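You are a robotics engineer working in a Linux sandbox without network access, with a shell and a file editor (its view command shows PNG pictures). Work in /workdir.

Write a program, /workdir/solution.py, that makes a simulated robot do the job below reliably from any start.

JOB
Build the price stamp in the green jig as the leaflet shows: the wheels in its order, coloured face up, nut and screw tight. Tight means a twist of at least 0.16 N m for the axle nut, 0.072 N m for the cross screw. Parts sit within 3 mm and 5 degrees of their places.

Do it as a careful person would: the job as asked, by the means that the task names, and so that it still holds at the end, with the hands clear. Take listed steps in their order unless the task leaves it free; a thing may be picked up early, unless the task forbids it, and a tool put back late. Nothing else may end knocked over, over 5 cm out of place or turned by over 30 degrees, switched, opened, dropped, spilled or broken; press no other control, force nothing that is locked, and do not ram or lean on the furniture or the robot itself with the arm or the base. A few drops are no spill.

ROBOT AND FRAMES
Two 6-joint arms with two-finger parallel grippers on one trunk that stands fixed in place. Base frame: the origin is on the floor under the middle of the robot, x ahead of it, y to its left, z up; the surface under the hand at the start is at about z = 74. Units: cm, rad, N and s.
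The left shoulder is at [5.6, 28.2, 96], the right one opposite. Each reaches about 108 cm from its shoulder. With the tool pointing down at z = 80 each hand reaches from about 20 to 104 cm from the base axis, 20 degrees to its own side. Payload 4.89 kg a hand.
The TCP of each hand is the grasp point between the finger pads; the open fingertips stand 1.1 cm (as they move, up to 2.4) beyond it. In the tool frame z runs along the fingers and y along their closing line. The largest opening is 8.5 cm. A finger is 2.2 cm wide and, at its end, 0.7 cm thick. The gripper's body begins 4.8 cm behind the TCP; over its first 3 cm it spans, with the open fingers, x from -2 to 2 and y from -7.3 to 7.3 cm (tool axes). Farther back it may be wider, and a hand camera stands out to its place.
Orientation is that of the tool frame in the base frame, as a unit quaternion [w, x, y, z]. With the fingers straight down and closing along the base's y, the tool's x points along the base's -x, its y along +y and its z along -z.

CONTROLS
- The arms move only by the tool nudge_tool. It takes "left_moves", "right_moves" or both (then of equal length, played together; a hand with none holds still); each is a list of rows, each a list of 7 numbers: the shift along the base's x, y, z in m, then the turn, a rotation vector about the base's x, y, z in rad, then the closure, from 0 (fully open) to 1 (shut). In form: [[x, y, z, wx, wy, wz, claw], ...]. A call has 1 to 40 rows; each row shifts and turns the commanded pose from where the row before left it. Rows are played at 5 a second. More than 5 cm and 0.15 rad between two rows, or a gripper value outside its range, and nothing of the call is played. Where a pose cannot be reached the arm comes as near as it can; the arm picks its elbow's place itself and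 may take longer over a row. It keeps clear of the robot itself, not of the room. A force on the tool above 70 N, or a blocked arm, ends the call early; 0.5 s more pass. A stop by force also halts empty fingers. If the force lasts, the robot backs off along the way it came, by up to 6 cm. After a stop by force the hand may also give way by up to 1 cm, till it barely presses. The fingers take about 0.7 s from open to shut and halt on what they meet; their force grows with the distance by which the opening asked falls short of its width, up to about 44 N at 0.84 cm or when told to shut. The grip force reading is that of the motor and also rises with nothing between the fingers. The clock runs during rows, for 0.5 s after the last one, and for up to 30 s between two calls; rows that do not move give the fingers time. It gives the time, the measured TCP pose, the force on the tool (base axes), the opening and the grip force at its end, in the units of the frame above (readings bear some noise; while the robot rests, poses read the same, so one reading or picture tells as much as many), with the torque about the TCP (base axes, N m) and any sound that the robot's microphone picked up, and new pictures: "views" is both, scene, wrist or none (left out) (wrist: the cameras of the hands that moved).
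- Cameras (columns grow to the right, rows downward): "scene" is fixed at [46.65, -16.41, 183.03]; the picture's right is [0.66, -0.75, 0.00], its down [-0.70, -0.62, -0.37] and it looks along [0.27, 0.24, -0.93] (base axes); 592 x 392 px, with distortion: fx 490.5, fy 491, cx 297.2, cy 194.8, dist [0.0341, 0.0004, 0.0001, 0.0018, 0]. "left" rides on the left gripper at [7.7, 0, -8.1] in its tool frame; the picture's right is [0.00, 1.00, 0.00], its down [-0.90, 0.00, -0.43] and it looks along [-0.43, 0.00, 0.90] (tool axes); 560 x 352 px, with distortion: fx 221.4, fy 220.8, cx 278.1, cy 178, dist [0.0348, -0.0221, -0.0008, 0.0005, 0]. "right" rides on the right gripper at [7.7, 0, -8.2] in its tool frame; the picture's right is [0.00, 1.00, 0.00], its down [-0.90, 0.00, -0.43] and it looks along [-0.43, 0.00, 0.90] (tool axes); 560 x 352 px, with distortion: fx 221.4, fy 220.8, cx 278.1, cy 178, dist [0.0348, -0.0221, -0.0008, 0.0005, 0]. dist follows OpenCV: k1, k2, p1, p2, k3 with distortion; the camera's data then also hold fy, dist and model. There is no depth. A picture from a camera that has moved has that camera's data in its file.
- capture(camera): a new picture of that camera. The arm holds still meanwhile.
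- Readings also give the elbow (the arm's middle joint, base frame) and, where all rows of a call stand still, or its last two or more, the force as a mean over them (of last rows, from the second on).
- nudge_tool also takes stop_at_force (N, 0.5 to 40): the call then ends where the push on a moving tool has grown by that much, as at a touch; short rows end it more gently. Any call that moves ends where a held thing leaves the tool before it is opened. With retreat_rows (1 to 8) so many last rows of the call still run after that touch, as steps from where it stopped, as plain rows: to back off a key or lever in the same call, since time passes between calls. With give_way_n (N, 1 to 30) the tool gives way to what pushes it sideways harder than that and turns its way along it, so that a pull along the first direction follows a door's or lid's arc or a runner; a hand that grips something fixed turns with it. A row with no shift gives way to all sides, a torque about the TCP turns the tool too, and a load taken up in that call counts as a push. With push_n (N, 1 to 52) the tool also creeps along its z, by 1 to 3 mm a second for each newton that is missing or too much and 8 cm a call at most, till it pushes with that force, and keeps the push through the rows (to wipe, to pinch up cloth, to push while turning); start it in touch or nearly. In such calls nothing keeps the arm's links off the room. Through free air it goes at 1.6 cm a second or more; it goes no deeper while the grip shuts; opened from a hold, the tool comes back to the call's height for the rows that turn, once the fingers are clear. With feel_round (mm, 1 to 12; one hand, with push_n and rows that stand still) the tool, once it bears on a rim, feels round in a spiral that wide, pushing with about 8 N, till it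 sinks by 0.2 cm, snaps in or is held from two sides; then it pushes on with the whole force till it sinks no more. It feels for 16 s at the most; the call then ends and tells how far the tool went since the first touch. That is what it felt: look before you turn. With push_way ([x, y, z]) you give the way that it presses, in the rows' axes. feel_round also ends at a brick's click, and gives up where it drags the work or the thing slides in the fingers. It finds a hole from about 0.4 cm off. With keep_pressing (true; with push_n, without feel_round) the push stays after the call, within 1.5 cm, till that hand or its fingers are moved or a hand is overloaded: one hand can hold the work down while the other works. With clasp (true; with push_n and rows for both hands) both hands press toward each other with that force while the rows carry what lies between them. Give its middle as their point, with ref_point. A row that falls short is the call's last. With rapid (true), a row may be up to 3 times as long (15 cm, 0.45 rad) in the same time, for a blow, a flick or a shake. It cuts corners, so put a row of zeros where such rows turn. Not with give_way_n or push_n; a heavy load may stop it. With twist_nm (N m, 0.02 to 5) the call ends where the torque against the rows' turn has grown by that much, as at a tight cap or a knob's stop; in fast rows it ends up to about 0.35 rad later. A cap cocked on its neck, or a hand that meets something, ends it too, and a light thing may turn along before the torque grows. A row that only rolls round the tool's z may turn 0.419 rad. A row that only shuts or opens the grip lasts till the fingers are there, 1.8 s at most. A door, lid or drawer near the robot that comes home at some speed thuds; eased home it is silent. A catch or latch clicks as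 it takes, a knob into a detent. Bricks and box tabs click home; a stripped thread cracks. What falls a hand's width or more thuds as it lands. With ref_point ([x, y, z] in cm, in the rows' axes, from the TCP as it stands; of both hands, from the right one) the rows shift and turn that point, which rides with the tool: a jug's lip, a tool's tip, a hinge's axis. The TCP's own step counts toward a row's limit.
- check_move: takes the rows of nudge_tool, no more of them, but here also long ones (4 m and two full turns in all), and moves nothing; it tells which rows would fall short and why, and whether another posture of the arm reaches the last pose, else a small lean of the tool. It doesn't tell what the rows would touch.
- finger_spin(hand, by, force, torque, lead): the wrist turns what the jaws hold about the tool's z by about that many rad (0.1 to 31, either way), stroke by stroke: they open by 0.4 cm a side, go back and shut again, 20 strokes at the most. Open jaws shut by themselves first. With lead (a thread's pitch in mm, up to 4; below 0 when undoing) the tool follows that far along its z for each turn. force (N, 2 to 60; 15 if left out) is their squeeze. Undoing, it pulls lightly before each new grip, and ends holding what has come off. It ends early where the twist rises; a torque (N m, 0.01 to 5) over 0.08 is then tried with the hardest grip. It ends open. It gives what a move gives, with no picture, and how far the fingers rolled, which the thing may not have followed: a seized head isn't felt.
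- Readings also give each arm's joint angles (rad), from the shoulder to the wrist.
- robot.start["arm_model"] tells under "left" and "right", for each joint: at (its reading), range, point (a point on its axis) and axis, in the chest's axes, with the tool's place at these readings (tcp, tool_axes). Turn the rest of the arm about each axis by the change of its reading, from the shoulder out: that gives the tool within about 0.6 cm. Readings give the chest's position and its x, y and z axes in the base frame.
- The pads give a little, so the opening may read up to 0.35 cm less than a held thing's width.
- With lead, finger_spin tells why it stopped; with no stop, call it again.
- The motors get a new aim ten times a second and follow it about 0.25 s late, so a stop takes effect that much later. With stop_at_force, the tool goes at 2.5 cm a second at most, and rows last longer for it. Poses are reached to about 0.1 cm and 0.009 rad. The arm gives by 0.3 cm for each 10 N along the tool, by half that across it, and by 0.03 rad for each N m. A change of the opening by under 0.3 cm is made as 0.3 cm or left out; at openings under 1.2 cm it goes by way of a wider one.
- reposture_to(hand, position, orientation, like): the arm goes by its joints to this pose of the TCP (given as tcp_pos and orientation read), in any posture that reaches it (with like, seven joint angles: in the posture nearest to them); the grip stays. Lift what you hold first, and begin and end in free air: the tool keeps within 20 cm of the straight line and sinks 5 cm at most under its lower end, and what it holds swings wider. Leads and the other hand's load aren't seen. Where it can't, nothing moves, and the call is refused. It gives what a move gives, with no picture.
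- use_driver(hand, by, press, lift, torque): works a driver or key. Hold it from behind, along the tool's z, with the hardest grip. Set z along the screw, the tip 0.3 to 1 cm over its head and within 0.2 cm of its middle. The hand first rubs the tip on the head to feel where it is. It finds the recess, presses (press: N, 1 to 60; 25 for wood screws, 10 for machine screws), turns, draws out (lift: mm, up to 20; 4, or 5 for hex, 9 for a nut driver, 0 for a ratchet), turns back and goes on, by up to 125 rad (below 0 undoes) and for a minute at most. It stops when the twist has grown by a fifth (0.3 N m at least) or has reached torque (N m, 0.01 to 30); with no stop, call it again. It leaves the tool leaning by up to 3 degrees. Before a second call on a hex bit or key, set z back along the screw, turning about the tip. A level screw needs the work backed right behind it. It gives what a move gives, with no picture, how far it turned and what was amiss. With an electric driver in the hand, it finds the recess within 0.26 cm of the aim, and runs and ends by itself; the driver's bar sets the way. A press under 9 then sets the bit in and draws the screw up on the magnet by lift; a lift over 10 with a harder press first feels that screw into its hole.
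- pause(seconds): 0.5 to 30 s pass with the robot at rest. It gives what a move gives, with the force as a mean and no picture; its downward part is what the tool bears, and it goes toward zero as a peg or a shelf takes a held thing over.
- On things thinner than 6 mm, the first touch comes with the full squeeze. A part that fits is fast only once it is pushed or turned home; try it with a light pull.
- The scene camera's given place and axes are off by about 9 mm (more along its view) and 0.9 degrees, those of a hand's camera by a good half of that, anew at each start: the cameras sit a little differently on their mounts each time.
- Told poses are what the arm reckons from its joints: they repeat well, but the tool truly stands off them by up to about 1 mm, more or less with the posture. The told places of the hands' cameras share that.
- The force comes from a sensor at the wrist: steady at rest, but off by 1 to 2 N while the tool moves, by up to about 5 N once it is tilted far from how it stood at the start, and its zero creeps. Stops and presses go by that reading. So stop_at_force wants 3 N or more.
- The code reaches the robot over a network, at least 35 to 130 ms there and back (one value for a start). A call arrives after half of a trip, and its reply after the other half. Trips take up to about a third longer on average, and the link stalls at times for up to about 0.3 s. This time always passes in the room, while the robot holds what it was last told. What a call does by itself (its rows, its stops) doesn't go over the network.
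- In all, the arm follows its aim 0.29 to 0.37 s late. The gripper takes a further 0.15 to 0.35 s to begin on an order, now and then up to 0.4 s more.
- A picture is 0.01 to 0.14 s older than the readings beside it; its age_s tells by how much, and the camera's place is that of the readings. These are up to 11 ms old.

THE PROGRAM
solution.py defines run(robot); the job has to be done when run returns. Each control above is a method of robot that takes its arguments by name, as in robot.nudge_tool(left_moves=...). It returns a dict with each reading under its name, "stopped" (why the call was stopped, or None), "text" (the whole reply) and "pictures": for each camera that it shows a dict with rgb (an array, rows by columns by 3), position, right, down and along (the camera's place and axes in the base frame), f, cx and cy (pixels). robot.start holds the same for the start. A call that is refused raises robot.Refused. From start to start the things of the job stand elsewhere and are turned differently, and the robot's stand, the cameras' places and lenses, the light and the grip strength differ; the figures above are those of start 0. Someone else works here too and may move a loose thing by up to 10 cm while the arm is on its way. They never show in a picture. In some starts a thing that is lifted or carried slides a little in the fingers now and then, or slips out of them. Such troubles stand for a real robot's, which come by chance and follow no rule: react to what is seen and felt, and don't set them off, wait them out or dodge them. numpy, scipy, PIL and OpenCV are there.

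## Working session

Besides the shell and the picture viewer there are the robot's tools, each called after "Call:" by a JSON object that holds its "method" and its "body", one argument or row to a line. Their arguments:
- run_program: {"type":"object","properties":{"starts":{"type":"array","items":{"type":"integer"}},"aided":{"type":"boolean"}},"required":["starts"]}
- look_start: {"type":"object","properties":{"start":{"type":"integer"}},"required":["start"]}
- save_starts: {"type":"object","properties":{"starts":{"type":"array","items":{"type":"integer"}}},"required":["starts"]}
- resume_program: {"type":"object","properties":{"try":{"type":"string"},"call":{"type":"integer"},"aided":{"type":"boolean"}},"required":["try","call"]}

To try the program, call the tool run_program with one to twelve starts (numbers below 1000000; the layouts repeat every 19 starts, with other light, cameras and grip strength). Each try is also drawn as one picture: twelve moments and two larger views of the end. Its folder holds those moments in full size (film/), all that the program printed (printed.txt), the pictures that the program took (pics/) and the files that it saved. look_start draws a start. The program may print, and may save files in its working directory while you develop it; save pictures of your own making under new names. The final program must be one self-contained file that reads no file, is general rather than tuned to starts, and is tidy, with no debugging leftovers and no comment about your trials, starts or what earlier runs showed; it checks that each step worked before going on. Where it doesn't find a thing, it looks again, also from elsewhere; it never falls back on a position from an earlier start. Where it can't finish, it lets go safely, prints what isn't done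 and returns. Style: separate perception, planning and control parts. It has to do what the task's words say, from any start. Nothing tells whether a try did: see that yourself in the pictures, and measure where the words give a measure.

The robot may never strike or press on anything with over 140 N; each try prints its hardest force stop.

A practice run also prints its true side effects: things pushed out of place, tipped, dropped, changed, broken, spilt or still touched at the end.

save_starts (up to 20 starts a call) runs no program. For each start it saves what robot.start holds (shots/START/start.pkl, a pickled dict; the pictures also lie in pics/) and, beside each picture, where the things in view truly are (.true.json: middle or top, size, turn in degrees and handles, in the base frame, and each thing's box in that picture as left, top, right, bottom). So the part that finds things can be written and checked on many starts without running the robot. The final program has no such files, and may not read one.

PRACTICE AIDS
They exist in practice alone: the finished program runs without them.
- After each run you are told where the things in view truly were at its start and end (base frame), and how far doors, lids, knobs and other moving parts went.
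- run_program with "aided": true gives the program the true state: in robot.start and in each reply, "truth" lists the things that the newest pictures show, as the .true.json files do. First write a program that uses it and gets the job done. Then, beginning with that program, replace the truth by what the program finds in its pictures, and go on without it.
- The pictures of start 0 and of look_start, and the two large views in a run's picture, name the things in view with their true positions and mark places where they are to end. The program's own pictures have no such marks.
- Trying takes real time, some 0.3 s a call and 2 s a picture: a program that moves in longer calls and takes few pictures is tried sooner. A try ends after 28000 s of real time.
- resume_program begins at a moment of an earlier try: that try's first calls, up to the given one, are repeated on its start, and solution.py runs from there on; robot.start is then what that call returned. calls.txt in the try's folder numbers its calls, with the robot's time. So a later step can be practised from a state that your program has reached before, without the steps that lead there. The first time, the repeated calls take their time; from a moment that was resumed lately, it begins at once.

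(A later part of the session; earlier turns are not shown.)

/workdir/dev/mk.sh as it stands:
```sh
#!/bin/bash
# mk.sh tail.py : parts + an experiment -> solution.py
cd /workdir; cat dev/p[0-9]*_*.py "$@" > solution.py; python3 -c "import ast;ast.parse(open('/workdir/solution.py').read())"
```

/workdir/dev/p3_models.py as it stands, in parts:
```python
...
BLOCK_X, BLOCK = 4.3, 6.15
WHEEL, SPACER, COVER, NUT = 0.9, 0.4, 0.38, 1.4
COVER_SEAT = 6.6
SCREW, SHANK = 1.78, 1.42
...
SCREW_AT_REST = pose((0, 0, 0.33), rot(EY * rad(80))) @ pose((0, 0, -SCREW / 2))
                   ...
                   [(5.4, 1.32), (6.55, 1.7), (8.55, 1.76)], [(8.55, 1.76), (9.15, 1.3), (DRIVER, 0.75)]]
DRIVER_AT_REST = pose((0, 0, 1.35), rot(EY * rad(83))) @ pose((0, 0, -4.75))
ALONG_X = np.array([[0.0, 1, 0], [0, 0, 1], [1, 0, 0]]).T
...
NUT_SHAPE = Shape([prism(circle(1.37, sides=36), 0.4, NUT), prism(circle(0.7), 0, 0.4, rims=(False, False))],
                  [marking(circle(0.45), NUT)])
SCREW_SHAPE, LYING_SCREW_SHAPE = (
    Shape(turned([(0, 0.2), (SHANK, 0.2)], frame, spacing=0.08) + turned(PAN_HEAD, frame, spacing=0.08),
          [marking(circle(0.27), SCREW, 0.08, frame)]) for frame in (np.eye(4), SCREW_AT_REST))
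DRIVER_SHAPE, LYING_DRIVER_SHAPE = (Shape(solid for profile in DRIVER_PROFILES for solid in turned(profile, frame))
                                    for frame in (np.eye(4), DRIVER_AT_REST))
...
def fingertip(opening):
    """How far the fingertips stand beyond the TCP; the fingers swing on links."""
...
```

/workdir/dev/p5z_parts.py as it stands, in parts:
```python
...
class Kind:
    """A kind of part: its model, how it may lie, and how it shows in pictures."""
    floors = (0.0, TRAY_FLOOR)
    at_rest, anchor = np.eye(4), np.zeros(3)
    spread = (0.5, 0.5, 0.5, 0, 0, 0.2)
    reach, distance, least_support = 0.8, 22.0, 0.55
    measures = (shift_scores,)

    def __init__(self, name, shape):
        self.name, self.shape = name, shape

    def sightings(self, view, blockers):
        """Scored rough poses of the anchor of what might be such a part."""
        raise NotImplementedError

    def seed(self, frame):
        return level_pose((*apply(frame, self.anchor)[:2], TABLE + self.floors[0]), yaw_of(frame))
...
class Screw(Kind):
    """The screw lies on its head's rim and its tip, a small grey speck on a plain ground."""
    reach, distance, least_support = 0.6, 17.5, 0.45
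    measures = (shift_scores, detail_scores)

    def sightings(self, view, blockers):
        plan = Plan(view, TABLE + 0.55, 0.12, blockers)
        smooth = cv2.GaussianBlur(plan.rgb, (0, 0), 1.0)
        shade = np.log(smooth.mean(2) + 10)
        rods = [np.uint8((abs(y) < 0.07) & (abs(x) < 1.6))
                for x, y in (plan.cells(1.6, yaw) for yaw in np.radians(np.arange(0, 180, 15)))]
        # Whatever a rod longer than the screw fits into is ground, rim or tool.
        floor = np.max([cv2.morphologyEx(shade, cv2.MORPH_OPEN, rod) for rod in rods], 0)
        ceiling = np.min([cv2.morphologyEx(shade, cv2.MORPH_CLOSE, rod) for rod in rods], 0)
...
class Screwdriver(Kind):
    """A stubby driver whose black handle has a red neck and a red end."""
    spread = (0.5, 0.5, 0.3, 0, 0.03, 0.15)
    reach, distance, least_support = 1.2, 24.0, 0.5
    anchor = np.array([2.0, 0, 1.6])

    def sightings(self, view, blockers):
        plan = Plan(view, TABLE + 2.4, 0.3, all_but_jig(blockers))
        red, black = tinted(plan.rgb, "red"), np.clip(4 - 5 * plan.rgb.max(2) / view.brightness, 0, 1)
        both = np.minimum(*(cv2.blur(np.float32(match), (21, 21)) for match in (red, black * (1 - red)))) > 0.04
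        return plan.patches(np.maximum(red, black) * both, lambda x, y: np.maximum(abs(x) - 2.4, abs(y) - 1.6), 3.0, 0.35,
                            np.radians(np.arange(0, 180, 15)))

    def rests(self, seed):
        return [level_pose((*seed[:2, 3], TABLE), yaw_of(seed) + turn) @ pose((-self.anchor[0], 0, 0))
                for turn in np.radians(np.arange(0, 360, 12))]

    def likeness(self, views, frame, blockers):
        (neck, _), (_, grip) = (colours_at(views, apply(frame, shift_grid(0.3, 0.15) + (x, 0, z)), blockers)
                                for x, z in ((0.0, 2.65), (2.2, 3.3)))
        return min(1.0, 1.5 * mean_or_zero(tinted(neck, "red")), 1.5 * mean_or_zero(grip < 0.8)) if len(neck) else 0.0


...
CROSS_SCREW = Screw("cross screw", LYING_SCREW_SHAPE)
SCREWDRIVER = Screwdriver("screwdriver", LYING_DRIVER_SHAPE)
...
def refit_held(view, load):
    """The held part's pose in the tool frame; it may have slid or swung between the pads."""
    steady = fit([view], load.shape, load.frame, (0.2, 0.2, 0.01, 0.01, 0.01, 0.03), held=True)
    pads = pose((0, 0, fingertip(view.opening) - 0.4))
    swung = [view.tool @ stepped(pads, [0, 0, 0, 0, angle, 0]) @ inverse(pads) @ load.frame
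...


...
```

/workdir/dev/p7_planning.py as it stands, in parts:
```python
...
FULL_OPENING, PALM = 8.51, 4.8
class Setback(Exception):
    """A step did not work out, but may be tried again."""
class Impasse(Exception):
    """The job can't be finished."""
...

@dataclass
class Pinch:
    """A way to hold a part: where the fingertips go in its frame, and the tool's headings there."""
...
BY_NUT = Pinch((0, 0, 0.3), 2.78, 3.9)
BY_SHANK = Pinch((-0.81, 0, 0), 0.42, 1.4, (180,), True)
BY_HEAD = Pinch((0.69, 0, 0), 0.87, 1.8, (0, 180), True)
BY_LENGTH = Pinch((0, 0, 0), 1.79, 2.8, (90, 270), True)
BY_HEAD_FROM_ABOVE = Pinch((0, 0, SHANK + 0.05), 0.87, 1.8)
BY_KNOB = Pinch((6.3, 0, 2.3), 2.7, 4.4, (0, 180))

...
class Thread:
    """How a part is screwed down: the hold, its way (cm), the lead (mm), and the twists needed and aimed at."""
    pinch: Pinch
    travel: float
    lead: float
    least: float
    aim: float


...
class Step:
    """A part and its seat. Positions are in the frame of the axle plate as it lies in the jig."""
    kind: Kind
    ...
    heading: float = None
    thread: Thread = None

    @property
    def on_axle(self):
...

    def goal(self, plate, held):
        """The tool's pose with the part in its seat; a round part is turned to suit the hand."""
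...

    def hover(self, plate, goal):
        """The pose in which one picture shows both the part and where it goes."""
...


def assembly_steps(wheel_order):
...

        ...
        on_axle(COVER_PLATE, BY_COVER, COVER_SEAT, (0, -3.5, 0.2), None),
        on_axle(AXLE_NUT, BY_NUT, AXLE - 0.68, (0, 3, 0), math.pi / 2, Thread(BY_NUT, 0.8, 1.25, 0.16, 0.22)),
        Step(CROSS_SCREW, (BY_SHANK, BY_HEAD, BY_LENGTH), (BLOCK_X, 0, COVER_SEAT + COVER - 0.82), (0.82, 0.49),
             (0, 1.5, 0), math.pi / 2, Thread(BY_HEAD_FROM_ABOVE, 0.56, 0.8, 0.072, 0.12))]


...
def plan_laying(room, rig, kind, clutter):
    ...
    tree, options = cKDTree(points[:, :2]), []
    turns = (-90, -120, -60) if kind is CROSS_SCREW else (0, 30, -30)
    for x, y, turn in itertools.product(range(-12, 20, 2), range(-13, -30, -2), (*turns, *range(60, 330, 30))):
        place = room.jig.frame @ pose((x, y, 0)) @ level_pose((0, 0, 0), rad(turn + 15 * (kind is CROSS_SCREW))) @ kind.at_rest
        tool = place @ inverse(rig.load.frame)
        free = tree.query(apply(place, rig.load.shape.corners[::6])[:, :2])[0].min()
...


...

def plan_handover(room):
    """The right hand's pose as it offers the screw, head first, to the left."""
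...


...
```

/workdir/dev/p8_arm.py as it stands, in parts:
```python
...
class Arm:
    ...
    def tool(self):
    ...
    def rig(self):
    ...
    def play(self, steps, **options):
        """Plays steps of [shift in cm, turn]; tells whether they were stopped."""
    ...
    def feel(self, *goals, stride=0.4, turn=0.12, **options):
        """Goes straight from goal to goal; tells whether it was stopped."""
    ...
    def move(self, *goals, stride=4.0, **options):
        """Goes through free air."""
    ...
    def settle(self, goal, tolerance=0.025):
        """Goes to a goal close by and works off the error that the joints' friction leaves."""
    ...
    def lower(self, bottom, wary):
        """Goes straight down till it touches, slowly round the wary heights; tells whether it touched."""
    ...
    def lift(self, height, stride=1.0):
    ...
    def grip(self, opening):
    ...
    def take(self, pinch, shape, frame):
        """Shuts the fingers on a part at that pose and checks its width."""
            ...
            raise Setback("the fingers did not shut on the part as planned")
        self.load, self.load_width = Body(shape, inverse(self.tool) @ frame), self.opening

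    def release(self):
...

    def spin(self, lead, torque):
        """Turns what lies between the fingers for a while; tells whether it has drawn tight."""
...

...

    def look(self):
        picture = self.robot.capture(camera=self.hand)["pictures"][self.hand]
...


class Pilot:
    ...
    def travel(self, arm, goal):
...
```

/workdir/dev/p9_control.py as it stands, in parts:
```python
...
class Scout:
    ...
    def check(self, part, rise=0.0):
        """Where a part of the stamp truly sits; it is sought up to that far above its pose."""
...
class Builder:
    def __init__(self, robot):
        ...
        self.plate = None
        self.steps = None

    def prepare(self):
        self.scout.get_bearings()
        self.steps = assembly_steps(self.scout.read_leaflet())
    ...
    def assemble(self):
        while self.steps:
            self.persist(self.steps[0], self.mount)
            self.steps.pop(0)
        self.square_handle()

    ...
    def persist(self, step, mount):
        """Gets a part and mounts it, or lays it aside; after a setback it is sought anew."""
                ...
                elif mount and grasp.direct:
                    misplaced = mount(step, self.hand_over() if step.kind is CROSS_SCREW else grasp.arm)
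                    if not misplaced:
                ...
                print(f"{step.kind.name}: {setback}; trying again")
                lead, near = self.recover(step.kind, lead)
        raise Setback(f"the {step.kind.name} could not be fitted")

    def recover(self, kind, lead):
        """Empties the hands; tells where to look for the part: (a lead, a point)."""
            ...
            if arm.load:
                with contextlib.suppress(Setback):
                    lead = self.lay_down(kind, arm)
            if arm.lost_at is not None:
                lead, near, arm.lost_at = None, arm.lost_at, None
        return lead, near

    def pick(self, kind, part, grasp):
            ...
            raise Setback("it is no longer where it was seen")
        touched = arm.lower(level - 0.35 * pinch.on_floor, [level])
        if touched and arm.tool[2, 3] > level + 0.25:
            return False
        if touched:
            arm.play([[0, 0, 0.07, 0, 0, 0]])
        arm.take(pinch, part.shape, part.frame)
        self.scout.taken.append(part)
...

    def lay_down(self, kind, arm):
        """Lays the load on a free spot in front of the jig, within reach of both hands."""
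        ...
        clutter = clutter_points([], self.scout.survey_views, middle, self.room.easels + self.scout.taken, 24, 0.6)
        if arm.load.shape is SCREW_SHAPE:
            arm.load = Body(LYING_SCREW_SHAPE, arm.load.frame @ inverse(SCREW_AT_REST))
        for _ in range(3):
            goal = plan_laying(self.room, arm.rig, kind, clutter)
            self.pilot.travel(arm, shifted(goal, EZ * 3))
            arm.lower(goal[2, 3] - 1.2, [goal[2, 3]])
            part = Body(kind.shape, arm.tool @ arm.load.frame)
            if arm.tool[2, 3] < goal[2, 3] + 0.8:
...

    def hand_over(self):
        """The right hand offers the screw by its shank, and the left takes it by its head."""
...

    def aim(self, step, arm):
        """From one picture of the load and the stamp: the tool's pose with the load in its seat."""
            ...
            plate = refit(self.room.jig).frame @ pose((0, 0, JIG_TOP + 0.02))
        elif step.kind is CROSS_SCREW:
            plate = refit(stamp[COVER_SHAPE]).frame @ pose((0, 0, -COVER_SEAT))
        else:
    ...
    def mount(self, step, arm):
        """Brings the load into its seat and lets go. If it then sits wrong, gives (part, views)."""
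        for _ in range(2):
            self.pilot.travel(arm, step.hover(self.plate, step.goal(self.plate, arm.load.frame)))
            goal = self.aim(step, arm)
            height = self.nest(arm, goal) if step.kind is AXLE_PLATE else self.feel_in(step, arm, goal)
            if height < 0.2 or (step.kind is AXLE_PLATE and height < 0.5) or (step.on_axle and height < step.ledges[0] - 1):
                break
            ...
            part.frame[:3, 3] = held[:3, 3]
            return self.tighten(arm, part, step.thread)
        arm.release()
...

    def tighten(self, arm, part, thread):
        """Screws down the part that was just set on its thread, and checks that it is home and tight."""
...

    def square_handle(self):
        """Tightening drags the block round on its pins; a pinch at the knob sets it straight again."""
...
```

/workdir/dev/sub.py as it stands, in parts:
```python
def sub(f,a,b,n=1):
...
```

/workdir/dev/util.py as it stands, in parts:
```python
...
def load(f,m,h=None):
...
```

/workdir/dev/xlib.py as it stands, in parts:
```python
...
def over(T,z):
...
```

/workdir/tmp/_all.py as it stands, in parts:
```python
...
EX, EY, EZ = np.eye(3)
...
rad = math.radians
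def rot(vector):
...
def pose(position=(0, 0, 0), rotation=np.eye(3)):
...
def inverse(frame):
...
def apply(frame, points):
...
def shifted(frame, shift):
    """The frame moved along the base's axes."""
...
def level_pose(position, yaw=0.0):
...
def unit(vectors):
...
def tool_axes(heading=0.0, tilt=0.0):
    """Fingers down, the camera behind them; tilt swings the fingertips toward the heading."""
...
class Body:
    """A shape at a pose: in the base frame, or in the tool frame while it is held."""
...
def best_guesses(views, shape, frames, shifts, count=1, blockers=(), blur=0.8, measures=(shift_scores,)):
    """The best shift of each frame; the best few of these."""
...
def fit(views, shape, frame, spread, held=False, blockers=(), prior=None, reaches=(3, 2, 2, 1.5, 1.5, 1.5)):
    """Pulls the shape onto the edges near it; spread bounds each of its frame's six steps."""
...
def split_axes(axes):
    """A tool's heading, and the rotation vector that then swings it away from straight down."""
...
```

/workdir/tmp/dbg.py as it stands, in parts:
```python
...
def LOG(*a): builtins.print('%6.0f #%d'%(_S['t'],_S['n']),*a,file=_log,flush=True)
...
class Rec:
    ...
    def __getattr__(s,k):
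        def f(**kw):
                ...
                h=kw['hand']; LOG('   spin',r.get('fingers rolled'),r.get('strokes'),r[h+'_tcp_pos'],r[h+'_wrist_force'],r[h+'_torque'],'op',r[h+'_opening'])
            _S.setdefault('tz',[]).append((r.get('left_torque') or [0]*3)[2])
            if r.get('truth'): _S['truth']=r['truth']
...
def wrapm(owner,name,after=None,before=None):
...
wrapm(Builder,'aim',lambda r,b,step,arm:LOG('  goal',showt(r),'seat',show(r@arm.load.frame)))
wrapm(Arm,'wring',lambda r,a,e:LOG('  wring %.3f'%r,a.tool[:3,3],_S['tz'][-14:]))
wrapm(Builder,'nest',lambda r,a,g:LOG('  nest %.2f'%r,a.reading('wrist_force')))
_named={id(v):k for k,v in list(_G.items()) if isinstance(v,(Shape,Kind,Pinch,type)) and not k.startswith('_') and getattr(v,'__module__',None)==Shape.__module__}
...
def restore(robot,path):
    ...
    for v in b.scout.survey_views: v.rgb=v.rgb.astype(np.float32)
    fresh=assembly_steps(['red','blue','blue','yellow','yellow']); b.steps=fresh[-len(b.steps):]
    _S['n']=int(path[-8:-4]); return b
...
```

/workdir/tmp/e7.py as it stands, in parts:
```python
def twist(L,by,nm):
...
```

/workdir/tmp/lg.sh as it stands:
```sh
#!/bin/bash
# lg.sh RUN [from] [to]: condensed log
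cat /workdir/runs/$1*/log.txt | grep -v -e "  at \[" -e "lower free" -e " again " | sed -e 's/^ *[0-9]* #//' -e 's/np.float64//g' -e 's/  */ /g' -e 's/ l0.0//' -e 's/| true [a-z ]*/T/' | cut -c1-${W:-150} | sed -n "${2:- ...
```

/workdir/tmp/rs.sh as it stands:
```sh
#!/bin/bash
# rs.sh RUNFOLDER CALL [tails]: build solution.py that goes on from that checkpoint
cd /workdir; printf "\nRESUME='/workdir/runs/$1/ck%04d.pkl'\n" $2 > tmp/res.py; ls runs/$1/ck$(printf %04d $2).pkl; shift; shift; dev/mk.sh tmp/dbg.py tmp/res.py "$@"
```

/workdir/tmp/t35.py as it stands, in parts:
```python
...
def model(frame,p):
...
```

```bash
cd /workdir; export OMP_NUM_THREADS=1 OPENBLAS_NUM_THREADS=1; python3 - <<'EOF'
exec(open('/workdir/dev/sub.py').read())
sub('dev/p3_models.py','pose((0, 0, 1.35), rot(EY * rad(83)))','pose((0, 0, 1.3), rot(EY * rad(83)))')
sub('dev/p5z_parts.py','''    measures = (shift_scores, detail_scores)
''','''    measures = (shift_scores, detail_scores)
    upright = Body(SCREW_SHAPE, SCREW_AT_REST)
''')
sub('dev/p5z_parts.py','''    anchor = np.array([2.0, 0, 1.6])
''','''    anchor = np.array([2.0, 0, 1.6])
    upright = Body(DRIVER_SHAPE, DRIVER_AT_REST)
''')
sub('dev/p5z_parts.py','''    measures = (shift_scores,)
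''','''    measures = (shift_scores,)
    upright = None  # for a thing that lies but is used standing: its standing model, in its lying frame
''')
sub('dev/p5z_parts.py','''    steady = fit([view], load.shape, load.frame, (0.2, 0.2, 0.01, 0.01, 0.01, 0.03), held=True)
''','''    if load.shape in (SCREW_SHAPE, LYING_SCREW_SHAPE):
        slides = np.array([(x, y, 0) for x in np.arange(-0.6, 0.62, 0.04) for y in np.arange(-0.12, 0.14, 0.04)])
        guess = best_guesses([view], load.shape, [view.tool @ load.frame], slides @ view.tool[:3, :3].T)[0]
        return fit([view], load.shape, inverse(view.tool) @ guess, (0.05, 0.05, 0, 0, 0, 0), held=True, reaches=(1.5,) * 3)
    steady = fit([view], load.shape, load.frame, (0.2, 0.2, 0.01, 0.01, 0.01, 0.03), held=True)
''')
# planning
sub('dev/p7_planning.py','BY_SHANK = Pinch((-0.81, 0, 0), 0.42, 1.4, (180,), True)','BY_SHANK = Pinch((-1.0, 0, 0), 0.4, 1.5, (180,), True)')
sub('dev/p7_planning.py','BY_LENGTH = Pinch((0, 0, 0), 1.79, 2.8','BY_LENGTH = Pinch((0, 0, 0), 1.81, 2.9')
sub('dev/p7_planning.py','''BY_KNOB = ''','''BY_HEAD_END_ON = Pinch((0, 0, SHANK - 0.1), 0.87, 1.8)
BY_NECK = Pinch((-0.35, 0, 0.45), 2.7, 4.2, (180,))
BY_HANDLE = Pinch((2.6, 0, 0.6), 3.45, 4.8, (0, 180))
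BY_HANDLE_END_ON = Pinch((0, 0, 6.2), 3.35, 4.7)
BY_KNOB = ''')
sub('dev/p7_planning.py','''    """How a part is screwed down: the hold, its way (cm), the lead (mm), and the twists needed and aimed at."""
    pinch: Pinch
    travel: float
    lead: float
    least: float
    aim: float
''','''    """How the fingers screw a part down: the hold, its way (cm), the lead (mm) and the twist (N m)."""
    pinch: Pinch
    travel: float
    lead: float
    twist: float
''')
sub('dev/p7_planning.py','''    thread: Thread = None
''','''    thread: Thread = None
    end_on: Pinch = None
''')
sub('dev/p7_planning.py','''Thread(BY_NUT, 0.8, 1.25, 0.16, 0.22)),
        Step(CROSS_SCREW, (BY_SHANK, BY_HEAD, BY_LENGTH), (BLOCK_X, 0, COVER_SEAT + COVER - 0.82), (0.82, 0.49),
             (0, 1.5, 0), math.pi / 2, Thread(BY_HEAD_FROM_ABOVE, 0.56, 0.8, 0.072, 0.12))]
''','''Thread(BY_NUT, 0.8, 1.25, NUT_TWIST)),
        Step(CROSS_SCREW, (BY_SHANK, BY_HEAD, BY_LENGTH), (BLOCK_X, 0, COVER_SEAT + COVER - 0.82), (0.82, 0.49),
             (0, 1.5, 0), math.pi / 2, Thread(BY_HEAD_FROM_ABOVE, SHANK - 0.82, 0.8, 0.05), BY_HEAD_END_ON),
        Step(SCREWDRIVER, (BY_NECK, BY_HANDLE), (BLOCK_X, 0, COVER_SEAT + COVER + SCREW - SHANK + 0.6), (0.0,),
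             (0, 1.5, 0), math.pi / 2, None, BY_HANDLE_END_ON)]
''')
sub('dev/p7_planning.py','''@dataclass
class Pinch:''','''NUT_TWIST, SCREW_TWIST = 0.22, 0.11


@dataclass
class Pinch:''')
sub('dev/p7_planning.py','''    if step.kind is CROSS_SCREW:
        return rig.arm.hand''','''    if step.end_on:
        return rig.arm.hand''')
sub('dev/p7_planning.py','''    turns = (-90, -120, -60) if kind is CROSS_SCREW else (0, 30, -30)
    for x, y, turn in itertools.product(range(-12, 20, 2), range(-13, -30, -2), (*turns, *range(60, 330, 30))):
        place = room.jig.frame @ pose((x, y, 0)) @ level_pose((0, 0, 0), rad(turn + 15 * (kind is CROSS_SCREW))) @ kind.at_rest
''','''    turns = (-90, -120, -150) if kind.upright else (0, 30, -30)
    for x, y, turn in itertools.product(range(-12, 20, 2), range(-13, -30, -2), range(-180, 180, 30)):
        place = room.jig.frame @ level_pose((x, y, 0), rad(turn)) @ kind.at_rest
''')
s=open('dev/p7_planning.py').read()
i=s.index('def plan_handover(room):')
s=s[:i]+'''def plan_offering(room):
    """The right hand's pose as it offers a thing, thick end first, to the left."""
    axes = tool_axes(rad(-90), rad(-45))
    return pose(apply(room.jig.frame, (12, -19, 13)) - axes[:, 2] * fingertip(0.5), axes)


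def plan_taking(upright, pinch):
    """The left hand's pose as it holds a thing end on; upright is the pose of its standing model."""
    along = -upright[:3, 2]
    back = unit(-EX + along * along[0])
    return pose(apply(upright, pinch.point) - along * fingertip(pinch.width),
                np.column_stack([back, np.cross(along, back), along]))


'''
open('dev/p7_planning.py','w').write(s)
# arm
sub('dev/p8_arm.py','''        self.load, self.load_width = Body(shape, inverse(self.tool) @ frame), self.opening
''','''        held = inverse(self.tool) @ frame
        self.load, self.load_width = Body(shape, shifted(held, -EY * apply(held, pinch.point)[1])), self.opening
''')
s=open('dev/p8_arm.py').read()
i=s.index('    def spin(self'); j=s.index('    def look(self')
s=s[:i]+'''    def spin(self, lead, twist):
        """Turns what lies between the fingers for a while; tells whether it came up to the twist."""
        self.load = None
        self.reply = self.robot.finger_spin(hand=self.hand, by=16.0, force=20, torque=twist, lead=lead)
        self.closure = 1 - self.opening / FULL_OPENING
        return "rose to the torque" in (self.reply["stopped"] or "")

    def drive(self, twist):
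        """Works the screwdriver that it holds over a screw; tells whether it came up to the twist."""
        self.reply = self.robot.use_driver(hand=self.hand, by=40.0, press=10, lift=4, torque=twist)
        return bool(self.reply["stopped"])

'''+s[j:]
open('dev/p8_arm.py','w').write(s)
# control
s=open('dev/p9_control.py').read()
i=s.index('    def hand_over(self'); j=s.index('    def aim(self')
s=s[:i]+'''    def hand_over(self, step):
        """The right hand offers what it holds across, and the left takes it end on."""
        upright = step.kind.upright
        self.pilot.travel(self.right, plan_offering(self.room))
        self.right.load = refit_held(self.right.look(), self.right.load)
        part = Body(upright.shape, self.right.tool @ self.right.load.frame @ upright.frame)
        self.take_over(self.left, self.right, plan_taking(part.frame, step.end_on), step.end_on, part)

    def hand_back(self, step):
        """The reverse of the hand-over."""
        pinch, upright = step.pinches[0], step.kind.upright
        offered = plan_offering(self.room) @ inverse(pinch.tool(math.pi, 0)) @ upright.frame
        self.pilot.travel(self.left, plan_taking(offered, step.end_on))
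        self.left.load = refit_held(self.left.look(), self.left.load)
        part = Body(step.kind.shape, self.left.tool @ self.left.load.frame @ inverse(upright.frame))
        self.take_over(self.right, self.left, part.frame @ pinch.tool(math.pi, 0), pinch, part)

    def take_over(self, taker, giver, goal, pinch, part):
        def short_of(tool, distance):
            return tool @ pose((0, 0, -distance))

        taker.grip(pinch.opening)
        self.pilot.busy.add(taker)
        try:
            taker.move(short_of(goal, 14), short_of(goal, 6))
            taker.move(short_of(goal, 0.9), stride=0.5, stop_at_force=6)
            taker.settle(short_of(goal, 0.9))
            taker.feel(goal, stride=0.1, stop_at_force=4)
            taker.take(pinch, part.shape, part.frame)
            giver.release()
            giver.feel(short_of(giver.tool, 4), stride=0.5)
            giver.move(short_of(giver.tool, 8))
        finally:
            taker.move(short_of(goal, 10), stride=2.0)

'''+s[j:]
i=s.index('    def tighten(self'); j=s.index('    def square_handle(self')
s=s[:i]+'''    def screw_down(self, arm, part, thread):
        """Runs the part that was just set on its thread down with the fingers, and checks that it is home."""
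        axis = level_pose(part.frame[:3, 3], split_axes(arm.tool[:3, :3])[0])
        arm.release()
        arm.settle(axis @ thread.pinch.tool(0, 0))
        stops = 0
        for _ in range(8 if part.shape is NUT_SHAPE else 3):
            stops += arm.spin(thread.lead, thread.twist)
            if arm.opening < thread.pinch.width - 0.3:
                arm.lift(3.0)
                raise Setback("it has left its thread")
            if stops == (2 if part.shape is NUT_SHAPE else 1):
                break
        arm.lift(3.0)
        part.frame = shifted(part.frame, -EZ * thread.travel)
        self.room.stamp.append(part)
        seen, _ = self.scout.check(part, thread.travel)
        if part.shape is NUT_SHAPE and (not stops or seen.support > 0.4 and seen.frame[2, 3] > part.frame[2, 3] + 0.3):
            raise Impasse("the nut does not go home and tight")

    def use_screwdriver(self, step, arm):
        """Tightens the screw, and puts the screwdriver back where it lay."""
        if not self.screw_tight:
            self.hand_over(step)
            for _ in range(4):
                self.pilot.travel(self.left, step.hover(self.plate, step.goal(self.plate, self.left.load.frame)))
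                self.left.settle(self.aim(step, self.left))
                self.screw_tight = self.left.drive(SCREW_TWIST)
                self.left.lift(2.0)
                if self.screw_tight:
                    break
            else:
                raise Setback("the screw did not come tight")
            self.hand_back(step)
        self.set_down(arm, self.first_places[step.kind] @ inverse(refit_held(arm.look(), arm.load).frame))
        arm.release()
        arm.lift(3.0)

'''+s[j:]
open('dev/p9_control.py','w').write(s)
sub('dev/p9_control.py','return self.tighten(arm','return self.screw_down(arm')
sub('dev/p9_control.py','''        self.steps = None
''','''        self.steps = None
        self.first_places = {}
        self.screw_tight = False
''')
sub('dev/p9_control.py','''            self.persist(self.steps[0], self.mount)
''','''            self.persist(self.steps[0], self.use_screwdriver if self.steps[0].kind is SCREWDRIVER else self.mount)
''')
sub('dev/p9_control.py','mount(step, self.hand_over() if step.kind is CROSS_SCREW else grasp.arm)','mount(step, grasp.arm)')
sub('dev/p9_control.py','''gives (part, views)."""
        for _ in range(2):
''','''gives (part, views)."""
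        if step.end_on:
            self.hand_over(step)
            arm = self.left
        for _ in range(2):
''')
sub('dev/p9_control.py','lead, near = self.recover(step.kind, lead)','lead, near = self.recover(step, lead)')
sub('dev/p9_control.py','def recover(self, kind, lead):','def recover(self, step, lead):')
sub('dev/p9_control.py','''                with contextlib.suppress(Setback):
                    lead = self.lay_down(kind, arm)
''','''                with contextlib.suppress(Setback):
                    if arm.load.shape is DRIVER_SHAPE:
                        self.hand_back(step)
                    else:
                        lead = self.lay_down(step.kind, arm)
''')
sub('dev/p9_control.py','''        touched = arm.lower(level - 0.35 * pinch.on_floor, [level])
''','''        self.first_places.setdefault(kind, part.frame)
        touched = arm.lower(level - 0.35 * pinch.on_floor, [level])
''')
sub('dev/p9_control.py','''        if touched:
            arm.play([[0, 0, 0.07, 0, 0, 0]])
''','')
sub('dev/p9_control.py','''        if arm.load.shape is SCREW_SHAPE:
            arm.load = Body(LYING_SCREW_SHAPE, arm.load.frame @ inverse(SCREW_AT_REST))
''','')
sub('dev/p9_control.py','''            self.pilot.travel(arm, shifted(goal, EZ * 3))
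            arm.lower(goal[2, 3] - 1.2, [goal[2, 3]])
            part = ''','''            self.set_down(arm, goal)
            part = ''')
sub('dev/p9_control.py','''    def lay_down(self''','''    def set_down(self, arm, goal):
        self.pilot.travel(arm, shifted(goal, EZ * 3))
        arm.lower(goal[2, 3] - 1.2, [goal[2, 3]])

    def lay_down(self''')
sub('dev/p9_control.py','''        elif step.kind is CROSS_SCREW:
''','''        elif step.end_on:
''')
sub('tmp/dbg.py',"wrapm(Arm,'wring',lambda r,a,e:LOG('  wring %.3f'%r,a.tool[:3,3],_S['tz'][-14:]))\n","")
sub('tmp/dbg.py',"            _S.setdefault('tz'","""            if k=='use_driver':
                h=kw['hand']; LOG('   driver',r[h+'_tcp_pos'],r[h+'_wrist_force'],r[h+'_torque'],'op',r[h+'_opening'],' / '.join(l for l in r['text'].split('\\n') if not l.startswith(('left_','right_','chest','t:','left joints','right joints'))))
            _S.setdefault('tz'""")
sub('tmp/dbg.py',"b.steps=fresh[-len(b.steps):]","b.steps=fresh[-len(b.steps)-(b.steps[-1].kind is not SCREWDRIVER):]; b.__dict__.setdefault('first_places',{}); b.__dict__.setdefault('screw_tight',False)")
EOF
tmp/rs.sh 022_start2 645; grep -n "def restore" -A6 tmp/dbg.py; head -3 runs/022_start2/calls.txt; wc -l runs/022_start2/calls.txt
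```

```text
runs/022_start2/ck0645.pkl
78:def restore(robot,path):
79-    with open(path,'rb') as f: u=_U(f); u.robot=robot; b=u.load()
80-    for v in b.scout.survey_views: v.rgb=v.rgb.astype(np.float32)
81-    fresh=assembly_steps(['red','blue','blue','yellow','yellow']); b.steps=fresh[-len(b.steps)-(b.steps[-1].kind is not SCREWDRIVER):]; b.__dict__.setdefault('first_places',{}); b.__dict__.setdefault('screw_tight',False)
82-    _S['n']=int(path[-8:-4]); return b
83-wrapm(Builder,'persist',None,_step)
84-_run=run
1 2.3 s nudge_tool
2 4.0 s nudge_tool
3 4.1 s capture
991 runs/022_start2/calls.txt
```

Call:
{"method": "resume_program", "body": {
  "try": "022_start2",
  "call": 645,
  "aided": true
}}

```text
start 2: the program crashed; ended at 1510 s after 27 calls; force stops 0; side effects: none; picture: runs/023_start2/film.png
truly, at the start (base frame, cm): axle plate middle [65.0, -15.8, 78.7], turned -78.0 degrees; handle block middle [75.6, 14.8, 76.9], turned -148.0 degrees; cover plate middle [58.8, -16.8, 75.5], turned -78.0 degrees; type wheel middle [62.5, 33.2, 74.9], turned 91.0 degrees; spacer middle [76.4, 44.2, 75.5], turned -90.0 degrees; type wheel middle [44.2, 24.1, 74.4], turned 119.0 degrees; spacer middle [76.4, 38.4, 75.5], turned -90.0 degrees; type wheel middle [51.8, 14.4, 74.4], turned -161.0 degrees; spacer middle [76.4, 32.6, 75.5], turned -90.0 degrees; type wheel middle [60.3, 16.1, 74.4], turned -137.0 degrees; spacer middle [76.4, 26.8, 75.5], turned -90.0 degrees; type wheel middle [81.8, 56.7, 74.4], turned -13.0 degrees; axle nut middle [60.9, 1.8, 74.7], turned 110.0 degrees; cross screw middle [93.0, -16.5, 74.4], turned -12.0 degrees; stubby screwdriver middle [61.1, -28.1, 76.1], turned -78.0 degrees; frame tray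 middle [66.5, -21.8, 75.1], turned -78.0 degrees
truly, at the end (base frame, cm): axle plate middle [69.8, 11.2, 79.2], turned -91.0 degrees; handle block middle [69.8, 6.1, 78.5], turned -90.0 degrees; cover plate middle [69.8, 11.3, 81.8], turned -89.0 degrees; type wheel middle [69.8, 13.5, 75.8], turned -6.0 degrees; type wheel middle [69.8, 13.5, 77.1], turned 33.0 degrees; type wheel middle [69.9, 13.5, 78.4], turned -172.0 degrees; type wheel middle [69.9, 13.5, 79.7], turned 77.0 degrees; type wheel middle [69.8, 13.5, 81.0], turned -171.0 degrees; axle nut middle [69.8, 13.5, 82.7], turned 109.0 degrees; cross screw middle [93.0, -16.5, 74.4], turned -12.0 degrees; stubby screwdriver middle [61.1, -28.1, 76.1], turned -78.0 degrees; frame tray middle [66.5, -21.8, 75.1], turned -78.0 degrees; letter s block middle [62.0, -47.9, 75.7], turned -94.0 degrees; letter y block middle [62.0, -53.3, 75.7], turned -90.0 degrees; letter t block middle [68.8, -47.9, 75.7], turned -86.0 degrees; type wheel tray middle [68.8, 35.5, 74.8], turned -90.0 degrees
Traceback (most recent call last):
  File "solution.py", line 2137, in run
    try: b.assemble(); print('built')
         ~~~~~~~~~~^^
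  File "solution.py", line 1740, in assemble
    self.persist(self.steps[0], self.use_screwdriver if self.steps[0].kind is SCREWDRIVER else self.mount)
    ~~~~~~~~~~~~^^^^^^^^^^^^^^^^^^^^^^^^^^^^^^^^^^^^^^^^^^^^^^^^^^^^^^^^^^^^^^^^^^^^^^^^^^^^^^^^^^^^^^^^^^
  File "solution.py", line 2082, in new
    r=old(*a,**k)
  File "solution.py", line 1761, in persist
    part, views = misplaced or self.scout.find(step.kind, lead, near)
                               ~~~~~~~~~~~~~~~^^^^^^^^^^^^^^^^^^^^^^^
  File "solution.py", line 1699, in find
    leads = [body for body in candidates(kind, views, blockers, self.room.holds)[:4] if body.support > 0.33]
                              ~~~~~~~~~~^^^^^^^^^^^^^^^^^^^^^^^^^^^^^^^^^^^^^^^^
  File "solution.py", line 2082, in new
    r=old(*a,**k)
  File "solution.py", line 972, in candidates
    bodies.append(kind.examine(nearest, seed, blockers))
                  ~~~~~~~~~~~~^^^^^^^^^^^^^^^^^^^^^^^^^
  File "solution.py", line 757, in examine
    return max((self.refit(views, guess, blockers) for guess in guesses), key=lambda body: body.support)
  File "solution.py", line 757, in <genexpr>
    return max((self.refit(views, guess, blockers) for guess in guesses), key=lambda body: body.support)
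                ~~~~~~~~~~^^^^^^^^^^^^^^^^^^^^^^^^
  File "solution.py", line 916, in refit
    body = fit(views, self.shape, frame, np.zeros(6), blockers=blockers, reaches=(1.5,))
  File "solution.py", line 2084, in new
    if after: after(r,*a,**k)
              ~~~~~^^^^^^^^^^
  File "solution.py", line 2103, in <lambda>
    wrapm(_G,'fit',lambda r,vs,sh,f,sp,**k:sp[:3]==(.1,.1,.02) and LOG('  again',(r.frame-f)[:3,3],'s%.2f'%r.support))
                                           ^^^^^^^^^^^^^^^^^^^^^^^^^^^^^^^^^^^^^^^^^^^^^^^^^^^^^^^^^^^^^^^^^^^^^^^^^^
ValueError: The truth value of an array with more than one element is ambiguous. Use a.any() or a.all()
```

```bash
cd /workdir; export OMP_NUM_THREADS=1 OPENBLAS_NUM_THREADS=1; sed -i 's/np.zeros(6), blockers=blockers, reaches=(1.5,))/(0,) * 6, blockers=blockers, reaches=(1.5,))/' dev/p5z_parts.py; python3 tmp/t38.py s tmp/a.png 0 1 2 3 4 5 6 7 8 9 > tmp/o1 & python3 tmp/t38.py s tmp/b.png 10 11 12 13 14 15 16 17 18 > tmp/o2; wait; cat tmp/o1 tmp/o2 | sed 's/np.float64//g'; tmp/rs.sh 022_start2 645
```

```text
0 cross screw [78.6 -8.4 74.3] -65.0 80 | [('0.04', (-0.0), 176, 0.54), ('16.49', (0.5), 7, 0.31), ('14.88', (0.5), 79, 0.25)] 9s
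1 cross screw [ 59.2 -32.3  74.3] 126.0 80 | [('0.05', (-0.0), -112, 0.76), ('39.76', (-0.0), 56, 0.61), ('23.37', (0.5), 154, 0.55)] 11s
2 cross screw [ 93.  -16.5  74.4] -12.0 79 | [('0.13', (-0.0), 172, 0.85), ('27.09', (0.5), 172, 0.28), ('26.87', (0.5), 157, 0.25)] 11s
3 cross screw [ 67.1 -27.8  74.8] -111.0 80 | [('0.12', (0.5), 8, 0.87), ('22.32', (0.5), -30, 0.31), ('6.08', (0.5), -86, 0.27)] 10s
4 cross screw [ 90.6 -24.9  74.4] -159.0 79 | [('18.23', (0.0), 158, 0.6), ('0.10', (0.0), 37, 0.56), ('19.59', (0.5), -116, 0.4)] 12s
5 cross screw [ 77.9 -30.   74.4] -50.0 79 | [('0.02', (0.0), 127, 0.87), ('23.82', (0.5), 154, 0.53), ('25.77', (0.5), 161, 0.52)] 10s
6 cross screw [ 66.5 -47.1  74.3] 167.0 80 | [('0.04', (-0.0), 45, 0.79), ('24.83', (0.5), 124, 0.61), ('21.48', (0.5), 98, 0.3)] 12s
7 cross screw [ 61.9 -45.   74.3] 129.0 80 | [('0.10', (-0.0), 7, 0.8), ('12.69', (0.5), -86, 0.25), ('30.74', (0.5), 90, 0.23)] 13s
8 cross screw [ 60.5 -20.3  74.8] -85.0 80 | [('0.07', (0.5), 38, 0.83), ('17.81', (0.0), -15, 0.62), ('14.32', (0.5), -127, 0.6)] 11s
9 cross screw [ 87.4 -15.3  74.4] 75.0 79 | [('0.08', (-0.0), -109, 0.81), ('9.61', (0.5), 180, 0.61), ('6.49', (0.5), 150, 0.5)] 12s
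10 cross screw [ 57.  -19.3  74.8] -168.0 80 | [('0.04', (0.5), 68, 0.84), ('24.67', (-0.0), -90, 0.55), ('22.26', (0.5), 146, 0.42)] 10s
11 cross screw [ 69.9 -23.9  74.8] -48.0 80 | [('0.10', (0.5), 75, 0.76), ('35.02', (0.0), -75, 0.37), ('34.05', (0.5), 67, 0.36)] 13s
12 cross screw [ 79.8 -36.4  74.9] -107.0 79 | [('0.04', (0.5), 75, 0.8), ('26.37', (0.5), -142, 0.63), ('30.33', (-0.0), 172, 0.27)] 12s
13 cross screw [ 65.6 -12.6  74.8] 66.0 80 | [('0.06', (0.0), -161, 0.62), ('23.84', (0.5), -67, 0.34), ('27.15', (-0.0), 19, 0.28)] 11s
14 cross screw [ 63.3 -40.1  74.9] -122.0 79 | [('0.12', (0.5), 56, 0.86), ('38.62', (0.5), 34, 0.34), ('20.94', (0.5), 173, 0.33)] 11s
15 cross screw [67.8  0.4 74.4] -51.0 79 | [('0.10', (0.0), 127, 0.82), ('25.31', (0.5), 37, 0.55), ('39.14', (-0.0), -98, 0.36)] 11s
16 cross screw [ 67.4 -21.8  74.9] 74.0 79 | [('0.17', (0.5), -101, 0.76), ('22.09', (0.5), -94, 0.64), ('23.42', (0.0), -146, 0.29)] 12s
17 cross screw [ 77.1 -49.   74.3] -81.0 80 | [('0.21', (0.0), 143, 0.72), ('33.81', (0.5), 64, 0.39), ('35.89', (0.5), 116, 0.3)] 12s
18 cross screw [ 84.9 -41.   74.4] 90.0 79 | [('0.06', (-0.0), -94, 0.82), ('12.50', (-0.0), 180, 0.69), ('14.05', (0.5), -60, 0.64)] 10s
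runs/022_start2/ck0645.pkl
```

Call:
{"method": "resume_program", "body": {
  "try": "022_start2",
  "call": 645,
  "aided": true
}}

```text
start 2: the program ran to its end; ended at 2274 s after 310 calls; force stops 0; side effects: none; picture: runs/024_start2/film.png
truly, at the start (base frame, cm): axle plate middle [65.0, -15.8, 78.7], turned -78.0 degrees; handle block middle [75.6, 14.8, 76.9], turned -148.0 degrees; cover plate middle [58.8, -16.8, 75.5], turned -78.0 degrees; type wheel middle [62.5, 33.2, 74.9], turned 91.0 degrees; spacer middle [76.4, 44.2, 75.5], turned -90.0 degrees; type wheel middle [44.2, 24.1, 74.4], turned 119.0 degrees; spacer middle [76.4, 38.4, 75.5], turned -90.0 degrees; type wheel middle [51.8, 14.4, 74.4], turned -161.0 degrees; spacer middle [76.4, 32.6, 75.5], turned -90.0 degrees; type wheel middle [60.3, 16.1, 74.4], turned -137.0 degrees; spacer middle [76.4, 26.8, 75.5], turned -90.0 degrees; type wheel middle [81.8, 56.7, 74.4], turned -13.0 degrees; axle nut middle [60.9, 1.8, 74.7], turned 110.0 degrees; cross screw middle [93.0, -16.5, 74.4], turned -12.0 degrees; stubby screwdriver middle [61.1, -28.1, 76.1], turned -78.0 degrees; frame tray middle [66.5, -21.8, 75.1], turned -78.0 degrees
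truly, at the end (base frame, cm): axle plate middle [69.8, 11.2, 79.2], turned -90.0 degrees; handle block middle [69.8, 6.1, 78.5], turned -91.0 degrees; cover plate middle [69.9, 11.2, 81.8], turned -87.0 degrees; type wheel middle [69.8, 13.5, 75.8], turned -5.0 degrees; type wheel middle [69.8, 13.5, 77.1], turned 34.0 degrees; type wheel middle [69.8, 13.5, 78.4], turned -171.0 degrees; type wheel middle [69.8, 13.5, 79.7], turned 78.0 degrees; type wheel middle [69.8, 13.5, 81.0], turned -170.0 degrees; axle nut middle [69.8, 13.5, 82.7], turned 110.0 degrees; cross screw middle [69.9, 9.2, 81.5], turned -112.0 degrees; stubby screwdriver middle [61.2, -28.0, 75.4], turned -76.0 degrees; letter s block middle [62.0, -47.9, 75.7], turned -94.0 degrees; frame tray middle [66.5, -21.8, 75.1], turned -78.0 degrees; type wheel tray middle [68.8, 35.5, 74.8], turned -90.0 degrees; letter y block middle [62.0, -53.3, 75.7], turned -90.0 degrees; letter t block middle [68.8, -47.9, 75.7], turned -86.0 degrees
cross screw: the fingers did not shut on the part as planned; trying again
screwdriver: the fingers did not shut on the part as planned; trying again
built
```

```bash
cd /workdir; W=420 tmp/lg.sh 024; grep "  at \[" runs/024_start2/log.txt
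```

```text
645 STEP cross screw 
672 survey (93, (0, 0)) [647, 649, 651, 653, 655, 657, 662, 664, 666, 668, 670, 672]
672 leads cross screw 12 [([92.0, -17.0], np.float32(0.82)), ([62.0, -32.0], np.float32(0.24)), ([62.0, -32.0], np.float32(0.22)), ([71.0, -46.0], (0.17))] 16s
676 seen cross screw [ 92.92 -16.49 74. ] y172.0 s0.72 [674, 676] T[93.0, -16.5, 74.4] y-12.0 l79
676 grasp right [ 92.9 -16.64 76.63] h82 t18 w 1.81 STAGE leeway 9.00 0 0.0s
686 lower touch [ 92.92 -16.7 76.57] over last -0.06 op 2.88
688 PRINT cross screw: the fingers did not shut on the part as planned; trying again
695 seen cross screw [ 93.64 -16.23 74. ] y173.0 s0.73 [693, 695] T[93.7, -16.3, 74.3] y46.0 l80
695 grasp right [ 93.62 -16.38 76.63] h83 t18 w 1.81 STAGE leeway 9.00 0 0.0s
705 lower touch [ 93.62 -16.42 76.57] over last -0.06 op 2.88
706 took right 1.8 gf 27.0
707 lay at [54.59 7.43 76.62] h30 t18 0.6s
710 lower touch [54.65 7.48 76.64] over last 0.02 op 1.8
720 seen cross screw [54.91 7.6 74. ] y124.0 s0.79 [717, 720] T[55.0, 7.6, 74.3] y-2.0 l80
720 grasp right [55.47 6.77 76.41] h-56 t0 w 0.4 direct leeway 4.77 0 0.0s
730 lower touch [55.49 6.78 76.44] over last 0.03 op 1.52
731 took right 0.4 gf 23.5
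734 held 734 [-0.03 -0.08 0. ] [-0. -0. 0.] s0.64
743 took left 0.88 gf 26.8
751 held 751 [-0.06 0.12 -0. ] [-0. 0. -0.] s0.73
751 goal [69.73 9.23 84.83] h1 t0 seat [69.78 9.36 81.14] y91.3
756 lower touch [69.78 9.26 85.29] over last 0.46 op 0.88
762 lower touch [69.87 9.35 85.3 ] over last 0.47 op 0.88
768 lower touch [69.73 9.25 84.79] over last -0.04 op 0.88
774 spin 16.005 7 [69.78, 9.24, 84.74] [1.7, 0.0, 0.9] [0.0, 0.21, 0.01] op 1.56
775 spin 16.005 7 [69.77, 9.2, 84.59] [1.5, 0.5, 0.8] [-0.06, 0.19, 0.0] op 1.48
776 STOP finger_spin the twist at the wrist rose to the torque asked for
776 spin 6.109 5 [69.79, 9.19, 84.49] [1.7, 0.5, 0.7] [-0.07, 0.21, 0.0] op 1.48
783 check [69.72 9.29 80.52] y90.7 l0.8 off [-0.07 0.06 0.03] s0.74 [781, 783] T[69.8, 9.3, 81.5] y-103.0 l0
783 STEP screwdriver 
783 leads screwdriver 12 [([61.0, -28.0], 0.83), ([62.0, -24.0], 0.0), ([73.0, 5.0], 0.0), ([75.0, -49.0], 0.0)] 12s
790 seen screwdriver [ 61.02 -27.98 74.5 ] y100.7 l1.5 s0.81 [788, 790] T[61.1, -28.1, 76.1] y-78.0 l0
790 grasp right [ 61.07 -28.25 77.32] h-79 t1 w 2.7 direct leeway 1.15 441 0.0s
801 took right 2.92 gf 27.0
804 held 804 [ 0.04 -0.01 -0.01] [0.09 0.41 0.96] s0.43
813 took left 3.12 gf 26.2
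820 held 820 [ 0.06 0.11 -0. ] [ 0.07 -0.6 0.75] s0.50
820 goal [69.87 9.13 91.53] h1 t1 seat [69.8 9.26 82.91] y90.0
825 STOP use_driver the twist has grown
825 driver [69.94, 9.11, 90.9] [1.6, 0.4, 1.5] [-0.02, 0.14, -0.01] op 3.12 turned: 0.052 / stopped: the twist has grown
828 held 828 [-0.02 0.12 -0.25] [-0.87 -1.26 0.2 ] s0.61
839 PRINT screwdriver: the fingers did not shut on the part as planned; trying again
842 held 842 [ 0.01 -0.01 0. ] [-0.03 0.08 0.17] s0.57
856 seen screwdriver [ 60.24 -23.27 74.5 ] y-54.2 l0.9 s0.00 [854, 856] T[66.5, -21.8, 75.1] y-78.0 l0
856 leads screwdriver 1 [] 0s
856 leads screwdriver 12 [([73.0, 5.0], 0.0), ([75.0, -49.0], 0.0), ([66.0, 15.0], 0.0), ([72.0, 1.0], 0.0)] 9s
870 TEXT heard: thud
883 survey (93, (0, 0)) [858, 860, 862, 864, 866, 868, 873, 875, 877, 879, 881, 883]
883 leads screwdriver 12 [([41.0, 30.0], 0.54), ([70.0, 16.0], 0.3), ([68.0, 11.0], 0.05), ([72.0, 6.0], 0.0)] 8s
887 seen screwdriver [40.91 30.36 74. ] y-157.9 l1.2 s0.71 [885, 887] T[40.9, 30.4, 75.0] y24.0 l154
887 grasp left [41.18 30.47 76.82] h22 t1 w 2.7 STAGE leeway 0.76 11 0.0s
898 took left 2.92 gf 26.7
899 lay at [53.09 7.34 76.82] h-30 t0 0.6s
902 lower touch [53.02 7.33 76.84] over last 0.02 op 2.92
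910 seen screwdriver [52.67 7.47 74. ] y149.4 l1.2 s0.81 [908, 910] T[52.7, 7.6, 75.0] y-28.0 l154
910 grasp right [52.92 7.32 76.82] h-31 t1 w 2.7 direct leeway 1.75 1 0.0s
922 took right 2.92 gf 27.0
924 held 924 [ 0.06 -0.03 -0. ] [-0.13 1.11 -0.09] s0.43
927 lower touch [ 61.18 -28.28 77.38] over last 0.05 op 2.92
935 check [69.77 9.31 75.27] y-94.0 l0.1 off [-0.12 -0.04 -0.08] s0.91 [933, 935] T[69.6, 6.1, 78.5] y-94.0 l0
954 check [69.81 9.32 75.28] y-91.2 l0.3 off [-0.01 0.05 0.01] s0.81 [952, 954] T[69.8, 6.1, 78.5] y-91.0 l1
954 PRINT built
  1552 #686   at [ 92.92 -16.7   76.57] h82 t18
  1590 #705   at [ 93.62 -16.42  76.57] h83 t18
  1647 #730   at [55.49  6.78 76.44] h-56 t0
  1670 #742   at [50.7   3.54 90.19] h0 t36
  1932 #800   at [ 61.08 -28.29  77.25] h-79 t1
  1954 #812   at [50.77  3.42 91.17] h-0 t37
  2036 #836   at [50.53 -0.03 88.62] h-89 t46
  2061 #846   at [50.73  0.08 88.71] h-90 t46
  2157 #897   at [41.2  30.42 76.83] h22 t1
  2207 #921   at [52.98  7.36 76.81] h-31 t2
```

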